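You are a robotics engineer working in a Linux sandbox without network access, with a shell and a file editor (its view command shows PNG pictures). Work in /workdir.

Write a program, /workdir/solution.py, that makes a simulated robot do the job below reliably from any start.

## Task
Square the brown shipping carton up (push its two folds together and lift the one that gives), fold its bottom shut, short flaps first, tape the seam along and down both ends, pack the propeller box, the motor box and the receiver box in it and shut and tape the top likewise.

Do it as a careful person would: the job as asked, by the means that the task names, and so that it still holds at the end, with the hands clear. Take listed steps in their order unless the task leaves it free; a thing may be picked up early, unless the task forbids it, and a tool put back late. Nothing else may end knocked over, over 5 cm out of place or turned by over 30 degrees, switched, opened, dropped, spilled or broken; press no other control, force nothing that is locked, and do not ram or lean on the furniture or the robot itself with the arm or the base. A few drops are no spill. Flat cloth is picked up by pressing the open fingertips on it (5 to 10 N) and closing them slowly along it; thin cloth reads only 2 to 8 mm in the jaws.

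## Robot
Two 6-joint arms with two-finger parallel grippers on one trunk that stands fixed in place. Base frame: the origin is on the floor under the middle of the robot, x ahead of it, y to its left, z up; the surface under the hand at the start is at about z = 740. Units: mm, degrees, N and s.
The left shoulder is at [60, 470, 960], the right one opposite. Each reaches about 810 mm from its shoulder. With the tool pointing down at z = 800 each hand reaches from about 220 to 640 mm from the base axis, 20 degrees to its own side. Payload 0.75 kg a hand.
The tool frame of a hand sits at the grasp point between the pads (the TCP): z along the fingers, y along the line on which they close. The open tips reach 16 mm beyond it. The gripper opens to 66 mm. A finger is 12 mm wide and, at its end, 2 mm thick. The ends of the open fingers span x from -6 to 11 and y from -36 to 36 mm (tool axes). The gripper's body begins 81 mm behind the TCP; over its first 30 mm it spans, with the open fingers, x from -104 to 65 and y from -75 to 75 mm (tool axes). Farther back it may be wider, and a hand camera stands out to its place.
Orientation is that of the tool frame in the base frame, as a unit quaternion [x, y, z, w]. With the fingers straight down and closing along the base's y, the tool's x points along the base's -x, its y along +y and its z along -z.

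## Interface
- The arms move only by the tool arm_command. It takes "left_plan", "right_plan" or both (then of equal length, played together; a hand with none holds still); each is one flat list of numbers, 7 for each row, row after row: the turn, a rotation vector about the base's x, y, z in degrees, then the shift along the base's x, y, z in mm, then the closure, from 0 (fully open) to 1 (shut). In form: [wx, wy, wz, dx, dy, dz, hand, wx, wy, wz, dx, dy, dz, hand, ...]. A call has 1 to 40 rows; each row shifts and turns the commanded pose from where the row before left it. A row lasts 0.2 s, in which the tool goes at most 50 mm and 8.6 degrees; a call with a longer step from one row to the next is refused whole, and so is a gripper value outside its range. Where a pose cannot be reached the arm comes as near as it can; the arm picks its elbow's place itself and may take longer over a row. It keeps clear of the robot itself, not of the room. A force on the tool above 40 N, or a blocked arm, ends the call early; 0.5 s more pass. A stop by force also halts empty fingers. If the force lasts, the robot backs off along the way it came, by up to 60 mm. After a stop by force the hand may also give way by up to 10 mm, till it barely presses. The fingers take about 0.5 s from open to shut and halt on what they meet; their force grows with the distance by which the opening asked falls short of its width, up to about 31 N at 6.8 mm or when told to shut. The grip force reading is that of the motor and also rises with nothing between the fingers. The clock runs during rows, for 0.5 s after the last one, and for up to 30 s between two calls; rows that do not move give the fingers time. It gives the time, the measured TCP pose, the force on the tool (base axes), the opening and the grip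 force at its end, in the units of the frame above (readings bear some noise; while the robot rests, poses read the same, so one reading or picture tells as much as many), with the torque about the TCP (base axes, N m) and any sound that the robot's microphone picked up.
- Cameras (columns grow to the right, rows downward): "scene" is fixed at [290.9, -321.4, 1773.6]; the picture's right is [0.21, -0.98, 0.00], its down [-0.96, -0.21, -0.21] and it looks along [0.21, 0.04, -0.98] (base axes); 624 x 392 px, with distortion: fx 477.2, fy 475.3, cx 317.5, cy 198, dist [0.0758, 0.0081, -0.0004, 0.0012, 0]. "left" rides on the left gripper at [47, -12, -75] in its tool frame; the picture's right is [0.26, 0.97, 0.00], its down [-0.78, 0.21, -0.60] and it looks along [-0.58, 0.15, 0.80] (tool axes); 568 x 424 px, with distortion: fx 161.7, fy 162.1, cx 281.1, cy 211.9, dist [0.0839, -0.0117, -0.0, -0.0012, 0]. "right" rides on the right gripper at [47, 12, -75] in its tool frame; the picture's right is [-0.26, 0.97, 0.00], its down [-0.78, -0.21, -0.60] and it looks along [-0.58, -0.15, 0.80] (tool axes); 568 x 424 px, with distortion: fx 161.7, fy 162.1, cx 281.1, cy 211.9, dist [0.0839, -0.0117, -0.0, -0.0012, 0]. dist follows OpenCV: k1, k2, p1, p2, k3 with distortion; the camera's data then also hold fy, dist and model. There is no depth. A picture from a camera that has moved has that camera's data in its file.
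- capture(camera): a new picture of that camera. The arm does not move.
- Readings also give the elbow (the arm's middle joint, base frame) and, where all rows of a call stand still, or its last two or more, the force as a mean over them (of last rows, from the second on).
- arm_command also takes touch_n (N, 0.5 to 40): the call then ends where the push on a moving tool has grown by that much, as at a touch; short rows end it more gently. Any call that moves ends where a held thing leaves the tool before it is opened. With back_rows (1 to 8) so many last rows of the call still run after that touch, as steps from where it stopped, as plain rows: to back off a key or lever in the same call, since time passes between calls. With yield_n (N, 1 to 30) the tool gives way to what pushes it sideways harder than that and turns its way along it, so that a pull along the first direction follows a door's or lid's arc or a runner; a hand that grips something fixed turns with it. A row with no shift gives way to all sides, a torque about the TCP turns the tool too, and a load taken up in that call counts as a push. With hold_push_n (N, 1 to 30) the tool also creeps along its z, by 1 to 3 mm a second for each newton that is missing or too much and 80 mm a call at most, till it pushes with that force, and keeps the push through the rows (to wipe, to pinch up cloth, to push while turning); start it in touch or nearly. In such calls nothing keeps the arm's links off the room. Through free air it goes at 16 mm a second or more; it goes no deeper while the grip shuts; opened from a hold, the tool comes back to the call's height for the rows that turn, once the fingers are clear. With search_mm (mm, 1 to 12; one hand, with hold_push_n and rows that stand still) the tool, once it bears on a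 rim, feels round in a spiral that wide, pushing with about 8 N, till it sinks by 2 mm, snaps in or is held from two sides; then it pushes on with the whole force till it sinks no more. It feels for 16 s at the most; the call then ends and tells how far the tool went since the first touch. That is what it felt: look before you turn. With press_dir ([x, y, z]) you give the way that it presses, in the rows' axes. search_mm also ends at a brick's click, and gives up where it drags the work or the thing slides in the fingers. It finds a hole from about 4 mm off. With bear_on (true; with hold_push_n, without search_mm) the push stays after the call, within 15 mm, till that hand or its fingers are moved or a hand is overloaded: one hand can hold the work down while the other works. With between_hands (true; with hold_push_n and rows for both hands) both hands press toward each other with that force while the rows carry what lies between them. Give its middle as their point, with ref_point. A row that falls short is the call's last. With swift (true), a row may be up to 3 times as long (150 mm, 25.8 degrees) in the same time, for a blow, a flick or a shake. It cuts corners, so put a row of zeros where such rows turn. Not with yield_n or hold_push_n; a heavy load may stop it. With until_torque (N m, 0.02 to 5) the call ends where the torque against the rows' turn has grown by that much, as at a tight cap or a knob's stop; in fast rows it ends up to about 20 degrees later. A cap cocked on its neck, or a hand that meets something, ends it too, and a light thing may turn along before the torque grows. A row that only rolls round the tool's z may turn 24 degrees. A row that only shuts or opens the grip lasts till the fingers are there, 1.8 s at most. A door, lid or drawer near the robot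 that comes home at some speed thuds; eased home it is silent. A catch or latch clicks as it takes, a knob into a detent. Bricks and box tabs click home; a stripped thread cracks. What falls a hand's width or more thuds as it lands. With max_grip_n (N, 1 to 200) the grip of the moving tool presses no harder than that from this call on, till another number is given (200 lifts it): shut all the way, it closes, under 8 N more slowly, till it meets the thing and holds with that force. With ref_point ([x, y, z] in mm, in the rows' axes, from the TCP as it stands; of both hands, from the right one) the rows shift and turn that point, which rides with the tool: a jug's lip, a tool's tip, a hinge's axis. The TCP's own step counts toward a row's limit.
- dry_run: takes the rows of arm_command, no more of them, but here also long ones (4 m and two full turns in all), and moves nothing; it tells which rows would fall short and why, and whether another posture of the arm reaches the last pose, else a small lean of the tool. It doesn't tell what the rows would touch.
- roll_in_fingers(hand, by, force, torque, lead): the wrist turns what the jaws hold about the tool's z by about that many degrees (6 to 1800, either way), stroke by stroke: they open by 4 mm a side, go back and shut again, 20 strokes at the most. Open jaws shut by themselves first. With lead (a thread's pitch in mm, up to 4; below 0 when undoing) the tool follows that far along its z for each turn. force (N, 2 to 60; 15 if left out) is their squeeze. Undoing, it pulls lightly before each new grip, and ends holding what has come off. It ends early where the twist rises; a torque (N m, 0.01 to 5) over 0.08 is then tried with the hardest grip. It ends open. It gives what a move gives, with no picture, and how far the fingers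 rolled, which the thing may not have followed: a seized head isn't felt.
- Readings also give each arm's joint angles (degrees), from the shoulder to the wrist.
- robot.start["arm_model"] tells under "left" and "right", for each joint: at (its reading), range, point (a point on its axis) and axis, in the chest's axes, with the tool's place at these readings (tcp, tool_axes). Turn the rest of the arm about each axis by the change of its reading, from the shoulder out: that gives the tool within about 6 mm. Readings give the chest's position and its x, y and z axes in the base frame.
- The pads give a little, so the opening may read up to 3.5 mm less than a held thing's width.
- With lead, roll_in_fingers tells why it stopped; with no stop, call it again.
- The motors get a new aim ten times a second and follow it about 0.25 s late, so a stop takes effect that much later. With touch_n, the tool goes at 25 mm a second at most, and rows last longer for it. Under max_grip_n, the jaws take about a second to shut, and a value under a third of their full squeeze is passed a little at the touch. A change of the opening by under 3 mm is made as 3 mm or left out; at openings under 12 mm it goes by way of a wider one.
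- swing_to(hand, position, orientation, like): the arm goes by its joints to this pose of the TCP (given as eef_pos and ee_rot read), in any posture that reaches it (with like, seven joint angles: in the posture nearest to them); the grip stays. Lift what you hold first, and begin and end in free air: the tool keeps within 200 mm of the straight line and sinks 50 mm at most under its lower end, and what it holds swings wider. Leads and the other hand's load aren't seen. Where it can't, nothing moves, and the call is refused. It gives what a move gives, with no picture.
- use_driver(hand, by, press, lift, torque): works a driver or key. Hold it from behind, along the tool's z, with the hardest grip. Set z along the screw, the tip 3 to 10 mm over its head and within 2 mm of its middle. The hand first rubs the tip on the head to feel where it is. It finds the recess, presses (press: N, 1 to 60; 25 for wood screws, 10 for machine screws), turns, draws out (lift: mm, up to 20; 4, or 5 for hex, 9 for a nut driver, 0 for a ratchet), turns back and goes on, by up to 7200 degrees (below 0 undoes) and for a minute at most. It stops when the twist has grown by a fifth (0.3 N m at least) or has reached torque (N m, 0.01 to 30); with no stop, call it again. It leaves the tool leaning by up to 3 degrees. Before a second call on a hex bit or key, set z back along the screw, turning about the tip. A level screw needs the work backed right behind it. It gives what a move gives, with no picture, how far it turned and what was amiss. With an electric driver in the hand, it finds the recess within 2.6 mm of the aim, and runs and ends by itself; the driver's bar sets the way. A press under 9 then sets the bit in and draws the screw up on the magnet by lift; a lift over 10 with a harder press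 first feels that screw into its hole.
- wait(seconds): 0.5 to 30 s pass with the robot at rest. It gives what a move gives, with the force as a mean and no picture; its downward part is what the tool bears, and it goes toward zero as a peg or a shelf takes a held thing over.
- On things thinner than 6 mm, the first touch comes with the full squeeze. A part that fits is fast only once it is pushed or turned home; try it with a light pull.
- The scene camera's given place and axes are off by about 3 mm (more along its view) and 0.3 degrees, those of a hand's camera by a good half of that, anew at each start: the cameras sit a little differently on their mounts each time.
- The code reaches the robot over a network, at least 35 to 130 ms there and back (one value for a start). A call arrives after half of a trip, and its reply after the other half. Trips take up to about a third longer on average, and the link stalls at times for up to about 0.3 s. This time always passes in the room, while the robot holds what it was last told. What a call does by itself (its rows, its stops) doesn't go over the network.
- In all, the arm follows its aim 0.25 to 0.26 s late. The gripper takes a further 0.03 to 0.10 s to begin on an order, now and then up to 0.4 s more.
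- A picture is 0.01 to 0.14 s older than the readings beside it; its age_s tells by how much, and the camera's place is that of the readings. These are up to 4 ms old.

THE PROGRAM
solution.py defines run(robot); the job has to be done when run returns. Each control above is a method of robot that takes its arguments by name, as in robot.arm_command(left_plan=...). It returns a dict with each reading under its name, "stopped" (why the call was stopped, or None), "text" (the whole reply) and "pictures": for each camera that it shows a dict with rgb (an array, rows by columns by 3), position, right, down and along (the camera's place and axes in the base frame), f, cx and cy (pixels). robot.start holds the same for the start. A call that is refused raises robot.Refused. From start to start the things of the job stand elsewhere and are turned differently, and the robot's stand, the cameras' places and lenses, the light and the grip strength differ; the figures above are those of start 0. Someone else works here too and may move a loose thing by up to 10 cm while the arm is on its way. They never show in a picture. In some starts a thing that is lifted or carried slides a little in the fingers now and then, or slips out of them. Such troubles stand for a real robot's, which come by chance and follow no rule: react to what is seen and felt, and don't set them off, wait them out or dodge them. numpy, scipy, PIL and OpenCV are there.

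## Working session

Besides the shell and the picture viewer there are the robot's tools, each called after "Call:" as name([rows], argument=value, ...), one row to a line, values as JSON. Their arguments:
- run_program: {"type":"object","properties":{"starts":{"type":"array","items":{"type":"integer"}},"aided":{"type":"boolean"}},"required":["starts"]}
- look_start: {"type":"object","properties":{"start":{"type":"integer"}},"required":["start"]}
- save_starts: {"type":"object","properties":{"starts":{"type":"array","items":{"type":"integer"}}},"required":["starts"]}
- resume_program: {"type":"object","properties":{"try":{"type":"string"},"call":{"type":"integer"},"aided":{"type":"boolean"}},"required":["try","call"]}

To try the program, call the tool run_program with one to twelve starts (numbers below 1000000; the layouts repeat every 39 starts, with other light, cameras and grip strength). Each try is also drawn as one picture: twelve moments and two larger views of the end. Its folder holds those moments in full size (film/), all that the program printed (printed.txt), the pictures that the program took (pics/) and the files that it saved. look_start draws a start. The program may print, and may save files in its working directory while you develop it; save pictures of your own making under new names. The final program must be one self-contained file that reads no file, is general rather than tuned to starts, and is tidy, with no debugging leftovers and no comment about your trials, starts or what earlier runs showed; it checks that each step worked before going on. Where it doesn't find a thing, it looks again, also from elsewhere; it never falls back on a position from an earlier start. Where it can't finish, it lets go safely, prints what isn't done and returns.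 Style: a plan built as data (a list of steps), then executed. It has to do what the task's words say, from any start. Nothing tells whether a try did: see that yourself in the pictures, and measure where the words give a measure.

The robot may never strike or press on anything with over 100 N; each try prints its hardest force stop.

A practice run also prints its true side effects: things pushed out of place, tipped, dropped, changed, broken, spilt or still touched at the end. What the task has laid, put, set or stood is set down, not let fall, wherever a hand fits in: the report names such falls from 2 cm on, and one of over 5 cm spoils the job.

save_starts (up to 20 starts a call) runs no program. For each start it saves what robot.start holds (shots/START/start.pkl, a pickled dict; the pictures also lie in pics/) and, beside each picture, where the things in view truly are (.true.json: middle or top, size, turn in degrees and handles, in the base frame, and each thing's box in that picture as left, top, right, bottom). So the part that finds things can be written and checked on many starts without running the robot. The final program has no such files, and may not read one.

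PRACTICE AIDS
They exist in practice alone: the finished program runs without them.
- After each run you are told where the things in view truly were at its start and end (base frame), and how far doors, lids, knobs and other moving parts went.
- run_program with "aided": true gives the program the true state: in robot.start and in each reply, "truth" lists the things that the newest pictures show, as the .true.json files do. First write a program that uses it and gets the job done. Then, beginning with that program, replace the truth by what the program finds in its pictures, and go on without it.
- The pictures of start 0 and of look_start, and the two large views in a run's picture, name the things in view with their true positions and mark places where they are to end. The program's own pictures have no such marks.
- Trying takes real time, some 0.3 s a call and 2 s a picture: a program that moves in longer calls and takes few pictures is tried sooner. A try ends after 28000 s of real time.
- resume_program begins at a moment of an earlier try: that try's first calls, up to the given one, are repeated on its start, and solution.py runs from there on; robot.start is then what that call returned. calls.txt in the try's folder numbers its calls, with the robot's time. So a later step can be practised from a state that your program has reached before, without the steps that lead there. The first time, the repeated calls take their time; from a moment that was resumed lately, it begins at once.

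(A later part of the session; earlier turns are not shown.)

```bash
cd /workdir; cat dev/core.py
```

```text
import math
import re
from collections import namedtuple
from contextlib import suppress
from itertools import chain, product

import cv2
import numpy as np
from scipy.optimize import least_squares
from scipy.spatial.transform import Rotation

A = np.array
X, Y, Z = np.eye(3)
norm = np.linalg.norm
TABLE = 740.0
HANDS = ("left", "right")


class Trouble(Exception):
    """A step did not work."""


# ---------------------------------------------------------------- geometry

def unit(v):
    return A(v, float) / norm(v)


def level(v):
    return unit(v * A([1, 1, 0]))


def cs(deg):
    return math.cos(math.radians(deg)), math.sin(math.radians(deg))


def wrap(deg, period=360):
    return (deg + period / 2) % period - period / 2


def turn(vector):
    return Rotation.from_rotvec(np.radians(vector)).as_matrix()


def rotvec(R):
    return np.degrees(Rotation.from_matrix(R).as_rotvec())


def heading(deg):
    return A([*cs(deg), 0])


def bearing(v):
    return math.degrees(math.atan2(v[1], v[0]))


def at(p, z):
    return A([p[0], p[1], z], float)


def tool(z, y):
    """Tool axes with the fingers along z, closing as nearly as possible along y."""
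    z = unit(z)
    y = unit(y - z * (y @ z))
    return np.column_stack([np.cross(y, z), y, z])


def lowest(R, width=66):
    """How far the fingertips reach below the grasp point."""
    return -min(R[2] @ [x, y * (width / 2 + 3), 16] for x in (-3, 10) for y in (-1, 1))


def leaning(toward, lean, y):
    """Tool axes that point down, the tips swung by lean toward a level direction."""
    k, s = cs(lean)
    return tool(s * toward - k * Z, y)


# ---------------------------------------------------------------- arms

SHOULDER = {"left": A([60, 470, 960.0]), "right": A([60, -470, 960.0])}
UPPER_ARM, FOREARM, HAND, TIP, SPAN = A([59.5, 0, 300]), 300.0, 199.8, 16.0, 66.0
LIMITS = A([[-175, -104, 2, -175, -105, -175], [175, 70, 178, 175, 126, 175]])
FRICTION = A([0.12, 0.58, 0.47, 0.22, 0.25, 0.18])
SAG = A([0, 0.7, 0.5, 0, 0, 0])
COMPLIANCE = A([0.8, 0.22, 0.26, 1.2, 0.4, 1.2])
NO_PUSH = np.zeros(3)


def forward(hand, q):
    upper = turn(Z * q[0]) @ turn(Y * q[1])
    fore = upper @ turn(Y * q[2])
    R = fore @ turn(Z * q[3]) @ turn(Y * q[4]) @ turn(Z * q[5])
    return SHOULDER[hand] + upper @ UPPER_ARM + FOREARM * fore[:, 2] + HAND * R[:, 2], R


def inverse(hand, p, R, near=None):
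    """Joint angles for a pose (wrist bent down, or nearest to near); None if out of reach."""
    w = p - HAND * R[:, 2] - SHOULDER[hand]
    d, up = norm(w), norm(UPPER_ARM)
    if not 100 < d < up + FOREARM - 1:
        return None
    crank = math.atan2(UPPER_ARM[0], UPPER_ARM[2])
    pitch = math.atan2(norm(w[:2]), w[2]) - math.acos((up ** 2 + d * d - FOREARM ** 2) / (2 * up * d))
    elbow = math.pi - math.acos((up ** 2 + FOREARM ** 2 - d * d) / (2 * up * FOREARM))
    arm = np.degrees([math.atan2(w[1], w[0]), pitch - crank, elbow + crank])
    M = (turn(Z * arm[0]) @ turn(Y * (arm[1] + arm[2]))).T @ R
    wrist = np.degrees([math.atan2(M[1, 2], M[0, 2]), math.acos(np.clip(M[2, 2], -1, 1)),
                        math.atan2(M[2, 1], -M[2, 0])])
    flipped = wrap(wrist * [1, -1, 1] + [180, 0, 180])
    if near is not None and abs(wrap(flipped - near[3:])).sum() < abs(wrap(wrist - near[3:])).sum():
        wrist = flipped
    return np.r_[arm, wrist]


def give(hand, q, forces):
    """By how many degrees the joints give when the hand exerts forces, each at a point in tool axes."""
    forces = [(point, force) for point, force in forces if force.any()]
    if not forces:
        return np.zeros(6)
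    poses = [forward(hand, q + step) for step in np.eye(7, 6)]
    work = A([sum((p + R @ point) @ force for point, force in forces) for p, R in poses])
    return COMPLIANCE * (work[:6] - work[6]) / math.radians(1000)


def ease(hand, p, R):
    """Degrees by which a pose keeps clear of the joint limits and of a straight wrist."""
    q = inverse(hand, p, R)
    if q is None:
        return -99
    return min(*(q - LIMITS[0]), *(LIMITS[1] - q), q[2] - 40, 168 - q[2], q[4] - 8, 160 - abs(q[3]))


class Arm:
    """One arm: its readings, and the rows that lead it to a pose despite sag and joint friction."""
    astray, point, weight, bent = False, NO_PUSH, (NO_PUSH, NO_PUSH), np.zeros(6)  #D

    def __init__(self, hand, reply):
        self.hand, self.offset = hand, np.zeros(6)
        self.read(reply)
        self.sag, self.side, self.bent = SAG.copy(), np.zeros(6), np.zeros(6)
        self.grip, self.push, self.point, self.weight = 0.0, NO_PUSH, NO_PUSH, (NO_PUSH, NO_PUSH)
        self.astray = False  # whether a row has fallen short, so that the commanded pose is in doubt
        self.command = forward(hand, self.q - SAG)
        self.aim, self.goal = self.q, (self.p, self.R)

    def read(self, reply):
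        hand = self.hand
        self.width, self.force = reply[hand + "_width"], A(reply[hand + "_wrist_force"])
        joints = A(reply[hand + "_joint angles"])[[0, 1, 3, 4, 5, 6]]
        if hand == "left":
            joints = joints * [-1, 1, 1, -1, 1, -1]
        q = inverse(hand, A(reply[hand + "_eef_pos"]), Rotation.from_quat(reply[hand + "_ee_rot"]).as_matrix(), joints)
        self.q = (joints if q is None else q) + self.offset
        self.p, self.R = forward(hand, self.q)

    def correct(self, by):
        """Take into account that the joints truly stand by this much beyond their readings."""
        self.offset, self.q, self.aim = self.offset + by, self.q + by, self.aim + by
        self.goal = self.p, self.R = forward(self.hand, self.q)

    def solve(self, p, R, near):
        q = inverse(self.hand, p, R, near)
        if q is None or (q < LIMITS[0]).any() or (q > LIMITS[1]).any():
            raise Trouble(f"the {self.hand} hand cannot reach {p.round()}")
        return q

    def line(self, q0, p, R, steps):
        """Joint angles along the straight way from q0 to a pose."""
        p0, R0 = forward(self.hand, q0)
        way = [q0]
        for t in np.arange(1, steps + 1) / steps:
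            way.append(self.solve(p0 + t * (p - p0), turn(t * rotvec(R @ R0.T)) @ R0, way[-1]))
            if abs(way[-1] - way[-2]).max() > 60:
                raise Trouble(f"the {self.hand} wrist would whip round near {p.round()}")
        return way[1:]

    def row(self, q, grip, push):
        bent = give(self.hand, q, [(self.point, push), self.weight])
        loaded = q + bent
        self.side = np.clip(self.side + (loaded - self.aim - self.bent) / 0.08, -1, 1)
        self.aim, self.bent, self.grip, self.push = q, bent, grip, push
        (p0, R0), (p, R) = self.command, forward(self.hand, loaded - self.offset - self.sag + FRICTION * self.side)
        step = np.r_[rotvec(R @ R0.T), p - p0]
        step /= max(1, norm(step[:3]) / 8.5, norm(step[3:]) / 49)
        self.command = p0 + step[3:], turn(step[:3]) @ R0
        return [*step, grip]

    def learn(self):
        """After a move through free air: take what is left of the error for sag."""
        if self.astray:
            self.command = forward(self.hand, self.q + self.bent - self.offset - self.sag + FRICTION * self.side)
            self.aim, self.astray = self.q, False
        gain = 0.5 if norm(self.p - self.goal[0]) < 6 else 0.85
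        self.sag = np.clip(self.sag + gain * wrap(self.q - self.aim) * (abs(self.side) > 0.9), SAG - 1.5, SAG + 1.5)
        if abs(self.q[4]) < 15:
            self.sag[[3, 5]] = 0
        self.aim = self.q

    def halt(self):
        self.command, self.goal = forward(self.hand, self.q - self.offset), (self.p, self.R)
        self.aim, self.side, self.bent, self.push = self.q, np.zeros(6), np.zeros(6), NO_PUSH


class Body:
    """Both arms. A waypoint is (position, axes, closure, force to exert); None keeps what the one before had."""

    def __init__(self, robot):
        self.robot = robot
        self.arms = {hand: Arm(hand, robot.start) for hand in HANDS}
        self.heard = []

    def __getitem__(self, hand):
        return self.arms[hand]

    def rows(self, plans, speed, by_joints):
        count = max(map(len, plans.values()))
        state = {hand: (self[hand].aim, *self[hand].goal, self[hand].grip, self[hand].push) for hand in plans}
        ways = {hand: [] for hand in plans}
        for i in range(count):
            targets, steps = {}, 1
            for hand, plan in plans.items():
                q0, *old = state[hand]
                new = (*plan[min(i, len(plan) - 1)], None, None, None)
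                p, R, grip, push = targets[hand] = [o if n is None else n for o, n in zip(old, new)]
                poses = [forward(hand, q0), (p, R)]
                steps = max(steps, math.ceil(norm(push - old[3]) / 5))
                if by_joints:
                    poses = [forward(hand, q) for q in np.linspace(q0, self[hand].solve(p, R, None), 9)]
                for (p0, R0), (p1, R1) in zip(poses, poses[1:]):
                    need = max(norm(p1 - p0) / speed, norm(rotvec(R1 @ R0.T)) / min(6.5, 1.5 + speed / 4))
                    steps = max(steps, math.ceil(need * (len(poses) - 1) - 1e-3))
            for hand, (p, R, grip, push) in targets.items():
                arm, (q0, *_, push0) = self[hand], state[hand]
                way = np.linspace(q0, arm.solve(p, R, None), steps + 1)[1:] if by_joints else arm.line(q0, p, R, steps)
                ways[hand] += [(q, grip, f) for q, f in zip(way, np.linspace(push0, push, steps + 1)[1:])]
                state[hand] = way[-1], p, R, grip, push
        for hand in plans:
            self[hand].goal = state[hand][1:3]
        return {hand: [self[hand].row(*step) for step in way] for hand, way in ways.items()}

    def move(self, speed=36, hold=0, by_joints=False, free=False, **plans):
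        """Play waypoints at speed mm a row."""
        rows = self.rows({h: p if isinstance(p, list) else [p] for h, p in plans.items()}, speed, by_joints)
        for hand in rows:
            rows[hand] += [[0] * 6 + [self[hand].grip]] * hold
        reply, lost = self.play(rows)
        for hand, arm in self.arms.items():
            arm.read(reply)
            if reply["stopped"] or (lost and hand in rows):
                arm.halt()
                arm.astray = not reply["stopped"]
            elif free and hand in rows:
                arm.learn()
        self.log(reply, plans)  #D
        if reply["stopped"] or lost:
            raise Trouble(reply["stopped"] or "the way is out of reach")

    def play(self, rows):
        """Send rows, going on after one that falls a little short. Returns the last reply and whether the way is lost."""
        done, missed, self.heard = 0, 0, []
        while True:
            reply = self.robot.arm_command(
                **{hand + "_plan": [float(v) for row in part[done:done + 40] for v in row] for hand, part in rows.items()})
            self.heard += str(reply.get("heard") or "").replace(",", " ").split()
            short = re.findall(r"(left|right) hand out of reach\D*(\d+).*?short by ([\d.]+) mm and ([\d.]+)", reply["text"])
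            for hand, _, mm, degrees in short:
                print('    SHORT', hand, _, mm, degrees, [v for k, v in reply.items() if 'reach' in k])  #D
                self[hand].astray, missed = True, missed + float(mm) + 3 * float(degrees) + 1
            done += int(short[0][1]) if short else 40
            if reply["stopped"] or missed > 45 or done >= max(map(len, rows.values())):
                return reply, missed > 45

    def log(self, reply, plans): pass  #D
#D
    def go(self, within=2.5, **how):
        """Move through free air and make up for what is left of the error."""
        self.move(free=True, **how)
        for _ in range(2):
            off = {h: (None,) for h in HANDS if h in how and self.lag(h) > within}
            if off:
                self.move(speed=3, free=True, **off)

    def lag(self, *hands):
        """How far the worst of these hands is from where it was sent."""
        return max(norm(self[hand].p - self[hand].goal[0]) for hand in hands)

    def shift(self, hand, by, grip=None, push=None):
        """The waypoint that lies by a step from the hand's last one."""
        return self[hand].goal[0] + by, None, grip, push
```

```bash
cd /workdir; sed -n 1,480p dev/job.py
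```

```text
from eye import *  #D
# ---------------------------------------------------------------- poses and ways

SIDE = {"left": 1, "right": -1}
AWAY = {hand: (A([240, 440 * SIDE[hand], 1050.0]), leaning(X, 10, Y)) for hand in HANDS}
BOX_LOOKOUTS = [(290, 190), (400, 220), (270, 90), (300, 330)]
GUN_LOOKOUTS = [(290, -570), (330, -400), (330, -700)]
CARTON_LOOKOUTS = [(270, -230), (380, -330)]
INSIDE_LOOKOUTS = [(340, 40), (300, 25)]


def lookout(x, y):
    """A pose from which a hand's camera looks down on the table."""
    return A([x, y, 1000.0]), leaning(X, -20, Y), 0


def survey_poses(hand, middle, gaze, count=5):
    """Poses on the hand's own side that show it the flat carton, with the wrist set as differently as may be."""
    rng, options = np.random.default_rng(0), []
    while len(options) < 40:
        p = rng.uniform([250, 140, 900], [390, 240, 990]) * [1, SIDE[hand], 1] + max(middle[1], -230) * Y
        toward = turn(Z * rng.uniform(-60, 60)) @ level(middle - SHOULDER[hand])
        R = leaning(toward, rng.uniform(0, 55), turn(Z * rng.uniform(-100, 100)) @ np.cross(Z, toward))
        if R @ gaze @ unit(middle - p) > 0.87 and ease(hand, p, R) > 12:
            options.append((inverse(hand, p, R), p, R))
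    chosen = options[:1]
    while len(chosen) < count:
        chosen.append(max(options, key=lambda o: min(norm((o[0] - c[0]) * [2, 2, 2, 1, 2, 0.7]) for c in chosen)))
    return [pose[1:] for pose in sorted(chosen, key=lambda c: c[0][5])]


def pressing(spot, yaw, lean, width=SPAN):
    """Pose in which both fingertips stand on a spot, leaning toward a bearing."""
    R = leaning(heading(yaw), lean, heading(yaw + 90))
    return at(spot - TIP * R[:, 2], spot[2] + lowest(R, width)), R, 1 - width / SPAN


def reaching(hand, spot, width=SPAN, yaw=None):
    """The pose for pressing on a spot that leans away from the shoulder no more than the reach asks."""
    yaw = bearing(spot - SHOULDER[hand]) if yaw is None else yaw
    return max((pressing(spot, yaw, lean, width) for lean in range(0, 65, 5)), key=lambda pose: min(ease(hand, *pose[:2]), 12))


# Where along the carton the hands pinch its long bottom flaps, how far from the crease, and how they are fanned there.
BACK_AT, FRONT_AT, PINCH, BACK_FAN, FRONT_FAN = 175, 88, 78, 4, 28


def flap_grip(hinge, axes, outward, bend, fan, reach):
    """Pose for pinching a long bottom flap; outward is +1 for the back one and -1 for the front one."""
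    u, n, h = axes.T
    k, s = cs(bend)
    along, normal = -k * n + outward * s * h, s * n + outward * k * h
    k, s = cs(fan)
    return hinge + reach * along, tool(-k * along - outward * s * u, -normal)


HAND_BODY = A([block((-28, 28), (-69, 69), (-81, -60)), block((-35, 35), (-78, 78), (-105, -81)),
               block((-104, -30), (-22, 22), (-145, -100)), block((35, 65), (-27, 27), (-100, -65)),
               block((-32, 32), (-35, 35), (-215, -105))])
FINGERS = A([block((-8, 12), (-42, 42), (-20, 16)), block((-22, 22), (-60, 60), (-60, -20))])
HAND_SKIN = skin(HAND_BODY)


def room(hand, p, R, solids):
    """How well a pose keeps clear of the arm's limits and the hand's body of the solids; below 0 it won't do."""
    worth = ease(hand, p, R)
    if worth < 0:
        return worth
    return min(worth, distance(p + HAND_SKIN @ R.T, np.concatenate([solids, FURNITURE])) - 6)


def roomiest(ways, solids):
    """Of these ways for the right hand, the first that has ample room, or else the one with the most; and its room."""
    rooms = [min(20, *(room("right", p, R, solids) for p, R, *_ in way)) for way in ways]
    return ways[np.argmax(rooms)], max(rooms)


def limb(hand, q, load):
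    """The solids of a forearm and its hand with what it holds."""
    p, R = forward(hand, q)
    forearm = A([block((-30, 30), (-30, 30), (-FOREARM, 0))])
    return np.concatenate([placed(np.concatenate([HAND_BODY, FINGERS, *load]), p, R),
                           placed(forearm, p - HAND * R[:, 2], turn(Z * q[0]) @ turn(Y * (q[1] + q[2])))])


def whole_arm(hand, q, load):
    upper_arm = A([block((-30, 90), (-55, 55), (0, 340))])
    return np.concatenate([limb(hand, q, load), placed(upper_arm, SHOULDER[hand], turn(Z * q[0]) @ turn(Y * q[1]))])


def resting_pose(hand, eye):
    """A pose out of the way, swung outward as far as it takes for the arm not to hide the work from a camera at eye."""
    sights = A(list(product(range(220, 621, 40), range(-300, 301, 40), (TABLE, TABLE + 130, TABLE + 260)))) - eye
    options = []
    for swing, stretch in product((0, 40, 70, 100, 130), (0, 130)):
        (p, R), about = AWAY[hand], turn(SIDE[hand] * swing * Z)
        pose = SHOULDER[hand] + about @ (p + stretch * X - SHOULDER[hand]), about @ R
        hidden = (entry(whole_arm(hand, inverse(hand, *pose), []), eye, sights) < 1).mean()
        options.append((hidden + (swing + stretch) / 5000, pose))
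    return min(options, key=lambda option: option[0])[1]


def route(hand, start, end, load, solids):
    """Joint angles to pass through so that the arm gets from start to end clear of the solids."""
    index, weights, _ = rim(limb(hand, start, load), 30)

    def gap(q):
        return distance(np.einsum("ni,nij->nj", weights, limb(hand, q, load)[index]), solids)

    def clear(a, b, need=30):
        count = int(abs((b - a) * [1, 1, 1, 0.6, 0.6, 0.3]).max() / 2.5) + 2
        for q in rng.permutation(np.linspace(a, b, count)):
            if gap(q) < min(need, *(0.8 * g + norm((q - e)[:5]) / 3 for e, g in ends)):
                return False
        return True

    rng, ends = np.random.default_rng(0), [(q, gap(q)) for q in (start, end)]
    if clear(start, end):
        return [end]
    for need, spread in product((30, 12), np.linspace(0.3, 2.5, 300)):
        vias = np.linspace(start, end, 4)[1:3] + spread * (rng.normal(size=(2, 6)) * 7 + rng.normal(size=6) * 10 - [0, 12, 0, 0, 0, 0])
        way = [start, *vias, end]
        if all(q[4] > 15 and ease(hand, *forward(hand, q)) > 0 for q in vias) and all(clear(a, b, need) for a, b in zip(way, way[1:])):
            return way[1:]
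    raise Trouble(f"the {hand} hand finds no free way")


def wall_lookouts(hand, mount, spot, outward, solids):
    """Poses, the best first, in which a hand's camera sees a spot on a wall above its fingers."""
    place, axes = mount
    options = []
    for swing, rise, reach, roll in product((0, -25, 25, -50, 50), (20, 35, 50), (140, 190), range(0, 360, 30)):
        back = -slant(bearing(-outward) + swing, 90 - rise)
        R = turn(roll * back) @ tool(-back, Z) @ tool(axes @ [0, -0.5, 1], Y).T
        eye = spot + reach * back
        p = eye - R @ place
        if ease(hand, p, R) > 10 and entry(solids, eye, A([spot + 4 * outward - 20 * Z - eye]))[0] > 1:
            free = distance(skin(limb(hand, inverse(hand, p, R), []), 30), solids)
            if free > 15:
                options.append((min(free, 30) + 15 * back @ outward, p, R))
    return [option[1:] for option in sorted(options, key=lambda option: -option[0])]


def slant(yaw, lean):
    k, s = cs(lean)
    return s * heading(yaw) - k * Z


GUN_GRIP = A([-53, -18, -6.0])
GUN_TOOL = tool(slant(0, 50), -Y)
GUN = A([block((-154, -24), (-29, -5), (-18, 18)), block((-18, 93), (-48, 63), (-29, 25)), block((93, 154), (-63, -15), (-29, 25))])


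def gun_way(place, spin):
    """Over the gun, at its handle, and up with it; the hand is turned by spin about the handle."""
    p, axes = at(place, GUN_HEIGHT - 7) + turn(Z * place[2]) @ [GUN_GRIP[0] + 1, -17, 0], turn(Z * (place[2] + spin))
    return [(p + axes @ [ahead, 0, up], axes @ tool(slant(0, lean), -Y)) for ahead, up, lean in (
        (-20, 90, 35), (0, 0, 35), (5, 50, 35), (20, 100, 42), (60, 200, 54))]


def easy_gun_way(place):
    """The way to the gun with the least spin that keeps the forearm's roll within its range, or None."""
    for spin in range(0, 27, 3):
        way = gun_way(place, spin)
        if all(ease("right", *pose) > 5 and inverse("right", *pose)[3] > 0 for pose in way):
            return way
    return None


def handy_gun_place(place):
    """The nearest place at which the gun can be taken up with ease."""
    steps = sorted(A(list(product(range(-160, 161, 20), range(-160, 161, 20), range(-90, 91, 6)))), key=lambda step: apart(step, 0 * step))
    doubts = (10, 10, -6), (10, -10, 6)
    return next((goal for goal in place + steps if goal[0] > 380 and all(easy_gun_way(goal + doubt) for doubt in doubts)), place)


def handle_grip(place, face, along, ahead, up, lean, jaws=1):
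    """Pose for holding the gun's handle from above, moved ahead and up from there; face is -1 if the gun is overturned."""
    axes = turn(Z * place[2])
    return at(place, GUN_HEIGHT - 5) + axes @ [along + ahead, -17 * face, up], axes @ tool(slant(0, lean), jaws * face * Y)


# An overturned gun is hoisted by its tail till it hangs; then it is swung ahead, its head set on the table, and its tail
# drawn back and down. Each step tells how far ahead the hand is, how far up, and its lean.
TAIL, HOIST_AT, LAY_AT = -130, A([480, -560, 90.0]), A([490, -560, 10.0])
HOIST = [(0, 0, 0), (20, 160, 0), (100, 325, 0)]
LAY_DOWN = [(110, 325, 0), (190, 300, 50), (185, 275, 50), (120, 246, 48), (72, 205, 42), (32, 150, 35), (6, 84, 28), (0, 14, 20), (-20, 90, 20)]
HANGING = A([block((-130, 130), (-85, 85), (20, 300))])


def gun_pose(roller, travel, pitch, grip=GUN_GRIP, hand=GUN_TOOL):
    k, s = cs(pitch)
    axes = np.column_stack([-k * travel - s * Z, k * Z - s * travel, np.cross(Z, travel)])
    return roller + axes @ (grip - ROLLER), axes @ hand


# The roller's way over the carton: along the seam, above the top, the gun's pitch, the push along and the push up.
START_WALL = [(-135, -43, 88, 6, 0), (-135, -26, 84, 6, 0), (-135, -8, 76, 5, 0), (-133, 6, 68, 2.5, 0),
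              (-116, 14, 61, 1.5, 0), (-106, 9, 60, 2, -5), (-94, 9, 60, 3, -8.5), (-90, 9, 60, 0, -3)]
SEAM = [(-80, 9, 52, 3, -8), (-50, 9, 42, 3, -7.5), (-15, 9, 38, 3, -7.5), (20, 9, 36, 3, -7.5), (52, 9, 34, 3, -7.5),
        (80, 9, 31, 3, -6.5), (95, 10, 29, 2.5, -5), (106, 11, 27, 2, -2)]
CORNER = [(124, 9, 25, 0, -2), (137, 0, 23, -1, -1), (130, -10, 22, -5.5, -1)]
WIDE_CORNER = [(150, -2, 23, 0, 0), (147, -14, 22, 0, -1), (130, -14, 22, -5.5, -1)]
END_WALL = [(127, -24, 22, -7, -1), (127, -38, 22, -7, -1)]
CUT = [(129, -37, 34, -7, 0), (134, -37, 45, -7, 0), (138, -37, 56, -7, 0), (143, -37, 68, -6, 0)]


def wall_grips(place, height, roll, push=0, gap=0):
    """Both hands' open fingertips on the long walls, rolled about the line between them."""
    across, grips = heading(place[2] + 90), {}
    for hand, side in SIDE.items():
        inward = side * across
        R = turn(roll * across) @ tool(inward, np.cross(inward, Z)) @ turn(-9 * cs(roll)[0] * Y)
        grips[hand] = at(place, height) - (SHORT / 2 + BOARD + gap) * inward - R @ [3.5, 0, TIP], R, 0, push * inward
    return grips


def box_grip(foot, yaw, size, lean, along):
    """Pose for holding a box whose underside's middle is at foot; the camera is on the side away from yaw."""
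    axes = turn(Z * yaw)
    return foot + axes @ [along, 0, size[2] - 8], axes @ tool(slant(0, lean), Y)


def drags(hand, size, place):
    """Ways to draw a box toward the left shoulder, by its end or from behind: first and last pose, closure, pull, merit."""
    foot = at(place, TABLE)
    home, out = bearing(SHOULDER["left"] - foot), level(foot - SHOULDER[hand])
    for yaw, lean in product((place[2], place[2] + 180), (20, 30, 40, 45, 50)):
        p, R = box_grip(foot, yaw, size, lean, 22 - size[0] / 2)
        for swing, length in product((0, 25, 50), (60, 110)):
            pull = length * heading(home + swing)
            yield (p, R), (p + pull, R), 0, pull, 3
        R, end = (leaning(out, angle, np.cross(Z, out)) for angle in (lean, lean - 18))
        normal = heading(yaw + 90)
        beyond, pull = size[1] / 2 + 15 + 8 * (R[:, 2] @ normal) / -R[2, 2], -85 * normal
        for along in (-34, -17, 0, 17, 34):
            tips = foot + along * heading(yaw) + beyond * normal + (size[2] - 8) * Z
            yield (tips - R @ [3.5, 0, TIP], R), (tips + pull - 6 * Z - end @ [3.5, 0, TIP], end), 0.9, pull, -abs(along) / 10


# The boxes go across the middle of the carton, two below and one on top, so that the short flaps can swing past them.
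# For each: the hand's lean and how far from the box's middle it holds, then the box's way (along, across, up).
PACKING = {"receiver box": ((14, 31), [(-10, -20, 205), (-25, -24, 50), (-25, -24, 7)]),
           "propeller box": ((25, 46), [(12, 0, 205), (33, 3, 60), (33, 7, 12), (24.5, 7, 8)]),
           "motor box": ((15, 20), [(4, -10, 205), (4, -10, 65), (4, -10, 41)])}
PLAIN_GRIPS = [(10, 0), (0, 0), (20, 0), (30, 0), (30, -20), (40, -24)]


def apart(a, b, period=360):
    """How far two places differ, a degree counting as 2 mm."""
    return math.hypot(*(a[:2] - b[:2]), 2 * wrap(a[2] - b[2], period))


def together(stages):
    return {hand: [stage[hand] for stage in stages] for hand in HANDS}


# Where both hands reach the carton for each kind of work, and how that place moves with each mm the table stands farther off.
STATIONS = {"flat": ((431, 35, -88), (1, 0)), "short flaps": ((352, 30, -131), (0.5, 0.6)), "seam": ((370, -100, 160), (0.8, 0)),
            "turning": ((400, -30, 180), (0.3, 0)), "packing": ((380, 0, 180), (0.6, 0))}
NUDGE = 42
CARTON_DOUBT = (20, 20, 8, 10, 8, 8, 8, 8)


# ---------------------------------------------------------------- the job

class Job:
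    """What is known of the scene, the steps of the work and their checks."""

    def __init__(self, robot):
        self.robot, self.body = robot, Body(robot)
        self.eyes = Eyes(robot, self.body)
        self.rest = {hand: resting_pose(hand, A(robot.start["pictures"]["scene"]["position"])) for hand in HANDS}
        self.flat = self.carton = self.gun = self.leaflet = None  # where the things were last seen
        self.boxes, self.parked = {}, set()
        self.loads = {hand: [] for hand in HANDS}  # the solids that each hand carries, in its axes
        self.held = self.put = self.gun_home = self.way_back = self.edges = self.top = None
        self.upright = self.stroked = self.handled = False
        self.tilt = 0  # of the gun about its length: 90 or -90 while it stands on edge, 180 while it lies overturned
        self.ahead, self.nudged, self.drift, self.slip = 0, 0, 0, np.zeros(6)

    def station(self, name):
        place, drift = STATIONS[name]
        place = place + self.ahead * A([*drift, 0])
        if self.carton is not None:
            place[2] = self.carton[2] + wrap(place[2] - self.carton[2])
        return place

    def rim_middle(self):
        return at(self.carton, TABLE + 2 * HINGE_LONG + (0 if self.upright else FLAP))

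    def fixtures(self):
        return FURNITURE if self.leaflet is None else np.concatenate([FURNITURE, leaflet(self.leaflet)])

    def obstacles(self, but=None):
        parts = [self.fixtures()]
        if self.flat is not None:
            parts.append(blank(self.flat) if self.carton is None else standing(self.carton, self.upright))
        parts += [lying(BOXES[name].size, place) for name, place in self.boxes.items() if name != but]
        if self.gun is not None and not self.loads["right"]:
            axes = turn(Z * self.gun[2]) @ turn(-20 * (self.tilt < 0) * Y) @ turn(X * self.tilt)
            parts.append(placed(GUN, at(self.gun, GUN_HEIGHT + 20 * abs(axes[2, 1])), axes))
        return np.concatenate(parts)

    def travel(self, within=9, **goals):
        """Take the hands to far poses, one after the other, round whatever is in the way."""
        body = self.body
        for hand, (p, R, *rest) in goals.items():
            other = HANDS[hand == "left"]
            solids = np.concatenate([self.obstacles(), limb(other, body[other].q, self.loads[other])])
            way = route(hand, body[hand].aim, body[hand].solve(p, R, None), self.loads[hand], solids)
            body.go(**{hand: [(*forward(hand, q), *rest[:1]) for q in way]}, by_joints=True, within=within)

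    def arms(self, view):
        """The solids of the arms that may stand in a camera's way."""
        return np.concatenate([whole_arm(hand, arm.q, self.loads[hand]) for hand, arm in self.body.arms.items()
                               if norm(arm.p - view.place) > 120])

    def glimpse(self, least):
        """The carton as the scene camera shows it past the arms; None if it doesn't fit or less than this share is in sight."""
        view = self.eyes.look()
        arms = self.arms(view)
        in_sight = (entry(arms, view.place, skin(standing(self.carton, self.upright), 40) - view.place) > 1).mean()
        fit = match_carton(view, self.carton, CARTON_DOUBT, self.upright, arms)
        print('    glimpse', fit.values[:4] - self.carton[:4], round(fit.share, 2), round(in_sight, 2))  #D
        return fit.values if fit.share > 0.5 and in_sight > least else None

    def approach(self, within=9, **goals):
        """Take the hands to the carton, and make sure that it is still there when they arrive."""
        place = self.carton
        self.travel(within, **goals)
        seen = self.glimpse(0)
        if seen is None or apart(seen, place) > 14:
            self.withdraw(*goals)
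            if apart(self.see_carton(), place) > 12:
                raise Trouble("the carton has been moved")
            self.travel(within, **goals)

    def withdraw(self, *hands):
        """Take hands out of the way and out of the scene camera's view."""
        self.travel(**{hand: self.rest[hand] for hand in hands if not self.resting(hand)}, within=99)

    def resting(self, hand):
        return norm(self.body[hand].p - self.rest[hand][0]) < 40

    def recover(self):
        """After trouble: ease off, get clear, set down whatever is still held, and fetch the gun if it has fallen."""
        body = self.body
        for hand in HANDS:
            arm = body[hand]
            if arm.width < 12:
                self.unload(hand)
            if self.resting(hand):
                continue
            grip = None if self.loads[hand] else max(0, 1 - (arm.width + 22) / SPAN)
            ways = [(arm.p, arm.R, grip, NO_PUSH)], [(arm.p + 50 * Z - 25 * arm.R[:, 2],)], [(arm.p + 50 * Z,)]
            for way in ways:
                with suppress(Trouble):
                    body.move(**{hand: way}, speed=12, hold=2)
                    if way is not ways[0]:
                        break
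        if self.loads["left"]:
            self.set_down()
        if self.loads["right"]:
            self.return_gun()
        self.withdraw(*HANDS)
        if self.handled:
            self.tidy_up()
            self.withdraw("right")

    def unload(self, hand):
        self.loads[hand], self.body[hand].weight, self.body[hand].point = [], (NO_PUSH, NO_PUSH), NO_PUSH

    # ------------------------------------------------------------ looking

    def views(self, first, hand, places):
        """Pictures to search in, each taken only if the ones before didn't do: from where a hand is, then from elsewhere."""
        if first:
            yield self.eyes.look(first)
        self.withdraw(*(h for h in HANDS if not self.loads[h] and not self.body[h].push.any()))
        yield self.eyes.look()
        for place in places:
            try:
                self.travel(**{hand: lookout(*place)}, within=99)
            except Trouble:
                continue
            yield self.eyes.look(hand)

    def see_blank(self):
        for view in self.views(None, "right", CARTON_LOOKOUTS):
            place = find_blank(view)
            print('   blank', place, self.robot.truth.get('c', {}).get('centre'), self.robot.truth.get('c', {}).get('yaw'))  #D
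            if place is not None:
                self.flat = place
                return place
        raise Trouble("the flat carton is not in sight")

    def see_carton(self, spread=CARTON_DOUBT):
        for view in self.views(None, "right", CARTON_LOOKOUTS):
            fit = find_carton(view, self.carton, spread, self.upright, self.arms(view))
            print('   carton', fit.values, round(fit.share, 2))  #D
            if fit.share > 0.5:
                self.carton = fit.values
                return fit.values
        raise Trouble("the carton does not stand as it should")

    def see_box(self, name, hand, *first):
        for view in chain(first, self.views(hand, "left", BOX_LOOKOUTS)):
            place = find_box(BOXES[name], view, self.boxes.get(name), self.fixtures())
            print('   box', name, place, [self.robot.truth.get(name, {}).get(k) for k in ('centre', 'yaw')])  #D
            if place is not None:
                self.boxes[name] = place
                return place
        raise Trouble(f"the {name} is not in sight")

    def sight_gun(self, views):
        """The gun's place and tilt."""
        searched = []
        for view in views:
            searched.append(view)
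            for tilt, find, least in ((0, find_gun, 0.5), (180, find_overturned_gun, 0.4)):
                place, share = find(view)
                print('   gun', tilt, place, round(share, 2), [self.robot.truth.get('red tape gun', {}).get(k) for k in ('centre', 'yaw', 'tilt')])  #D
                if share > least:
                    return place, tilt
        print('   gun 90', [find_gun_on_edge(view) for view in searched if not self.robot.fake])  #D
        place, share = max(map(find_gun_on_edge, searched), key=lambda fit: fit[1])
        if share < 0.4:
            raise Trouble("the tape gun is not in sight")
        return place, 90 * plate_side(searched, place)

    def see_gun(self, hand, *first):
        place, self.tilt = self.sight_gun(chain(first, self.views(hand, "right", GUN_LOOKOUTS)))
        if self.gun is None or not (self.tilt or self.handled or apart(place, self.gun) < 40):
            self.gun_home = place  # someone else has put it there
        self.gun, self.handled = place, False
        return place

    def calibrate(self):
        """Show the flat carton to all cameras, to learn how far the readings of the joints are off."""
        body, eyes = self.body, self.eyes
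        body.go(**self.rest, by_joints=True, within=99)
        flat, scene = self.see_blank(), eyes.look()
        middle = at(flat, TABLE) + SHORT / 2 * heading(flat[2])
        shots = {hand: [] for hand in HANDS}
        for left, right in zip(*(survey_poses(hand, middle, eyes.mounts[hand][1][:, 2]) for hand in HANDS)):
            body.go(left=left, right=right, by_joints=True, within=99)
            for hand in HANDS:
                shots[hand].append((eyes.look(hand), body[hand].q))
        eyes.calibrate(scene, shots, flat)

    def survey(self):
        body, eyes = self.body, self.eyes
        body.go(left=lookout(*BOX_LOOKOUTS[0]), right=lookout(*GUN_LOOKOUTS[0]), by_joints=True, within=99)
        left, right = eyes.look("left"), eyes.look("right")
        body.go(**self.rest, by_joints=True, within=99)
        scene = eyes.look()
        near, side = np.transpose([table_edges(view) for view in (scene, left, right)])
        self.edges, self.leaflet = (np.median(near), min(side[:2])), find_leaflet(scene)
        self.ahead = np.clip(self.edges[0] - 260, 0, 40)
        print('   edges', near, side, 'leaflet', self.leaflet)  #D
        self.see_blank()
        self.see_gun(None, right, scene)
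        for name in BOXES:
            self.see_box(name, None, scene, left)

    def cramped(self):
        """By how much the leaflet's foot stands nearer than the flat carton's far edge will lie."""
        if self.leaflet is None:
            return 0
        foot = at(self.leaflet, 0) + np.outer(np.linspace(-215, 215, 44), heading(self.leaflet[2]))
        return max(0, STATIONS["flat"][0][0] + self.ahead + 144 - foot[foot[:, 1] > -260, 0].min(initial=999))

    def make_room(self):
        """Ease the leaflet back, by well under 5 cm and only once, where it leaves too little room."""
        body, way = self.body, min(self.cramped() - 8, NUDGE - self.nudged)
        if way > 6:
            back = heading(self.leaflet[2] + 90)
            p, R, grip = pressing(at(self.leaflet, TABLE + 22) + 12 * back, self.leaflet[2] + 90, 20)
            self.travel(right=(p - 20 * back + 40 * Z, R, grip), within=5)
```

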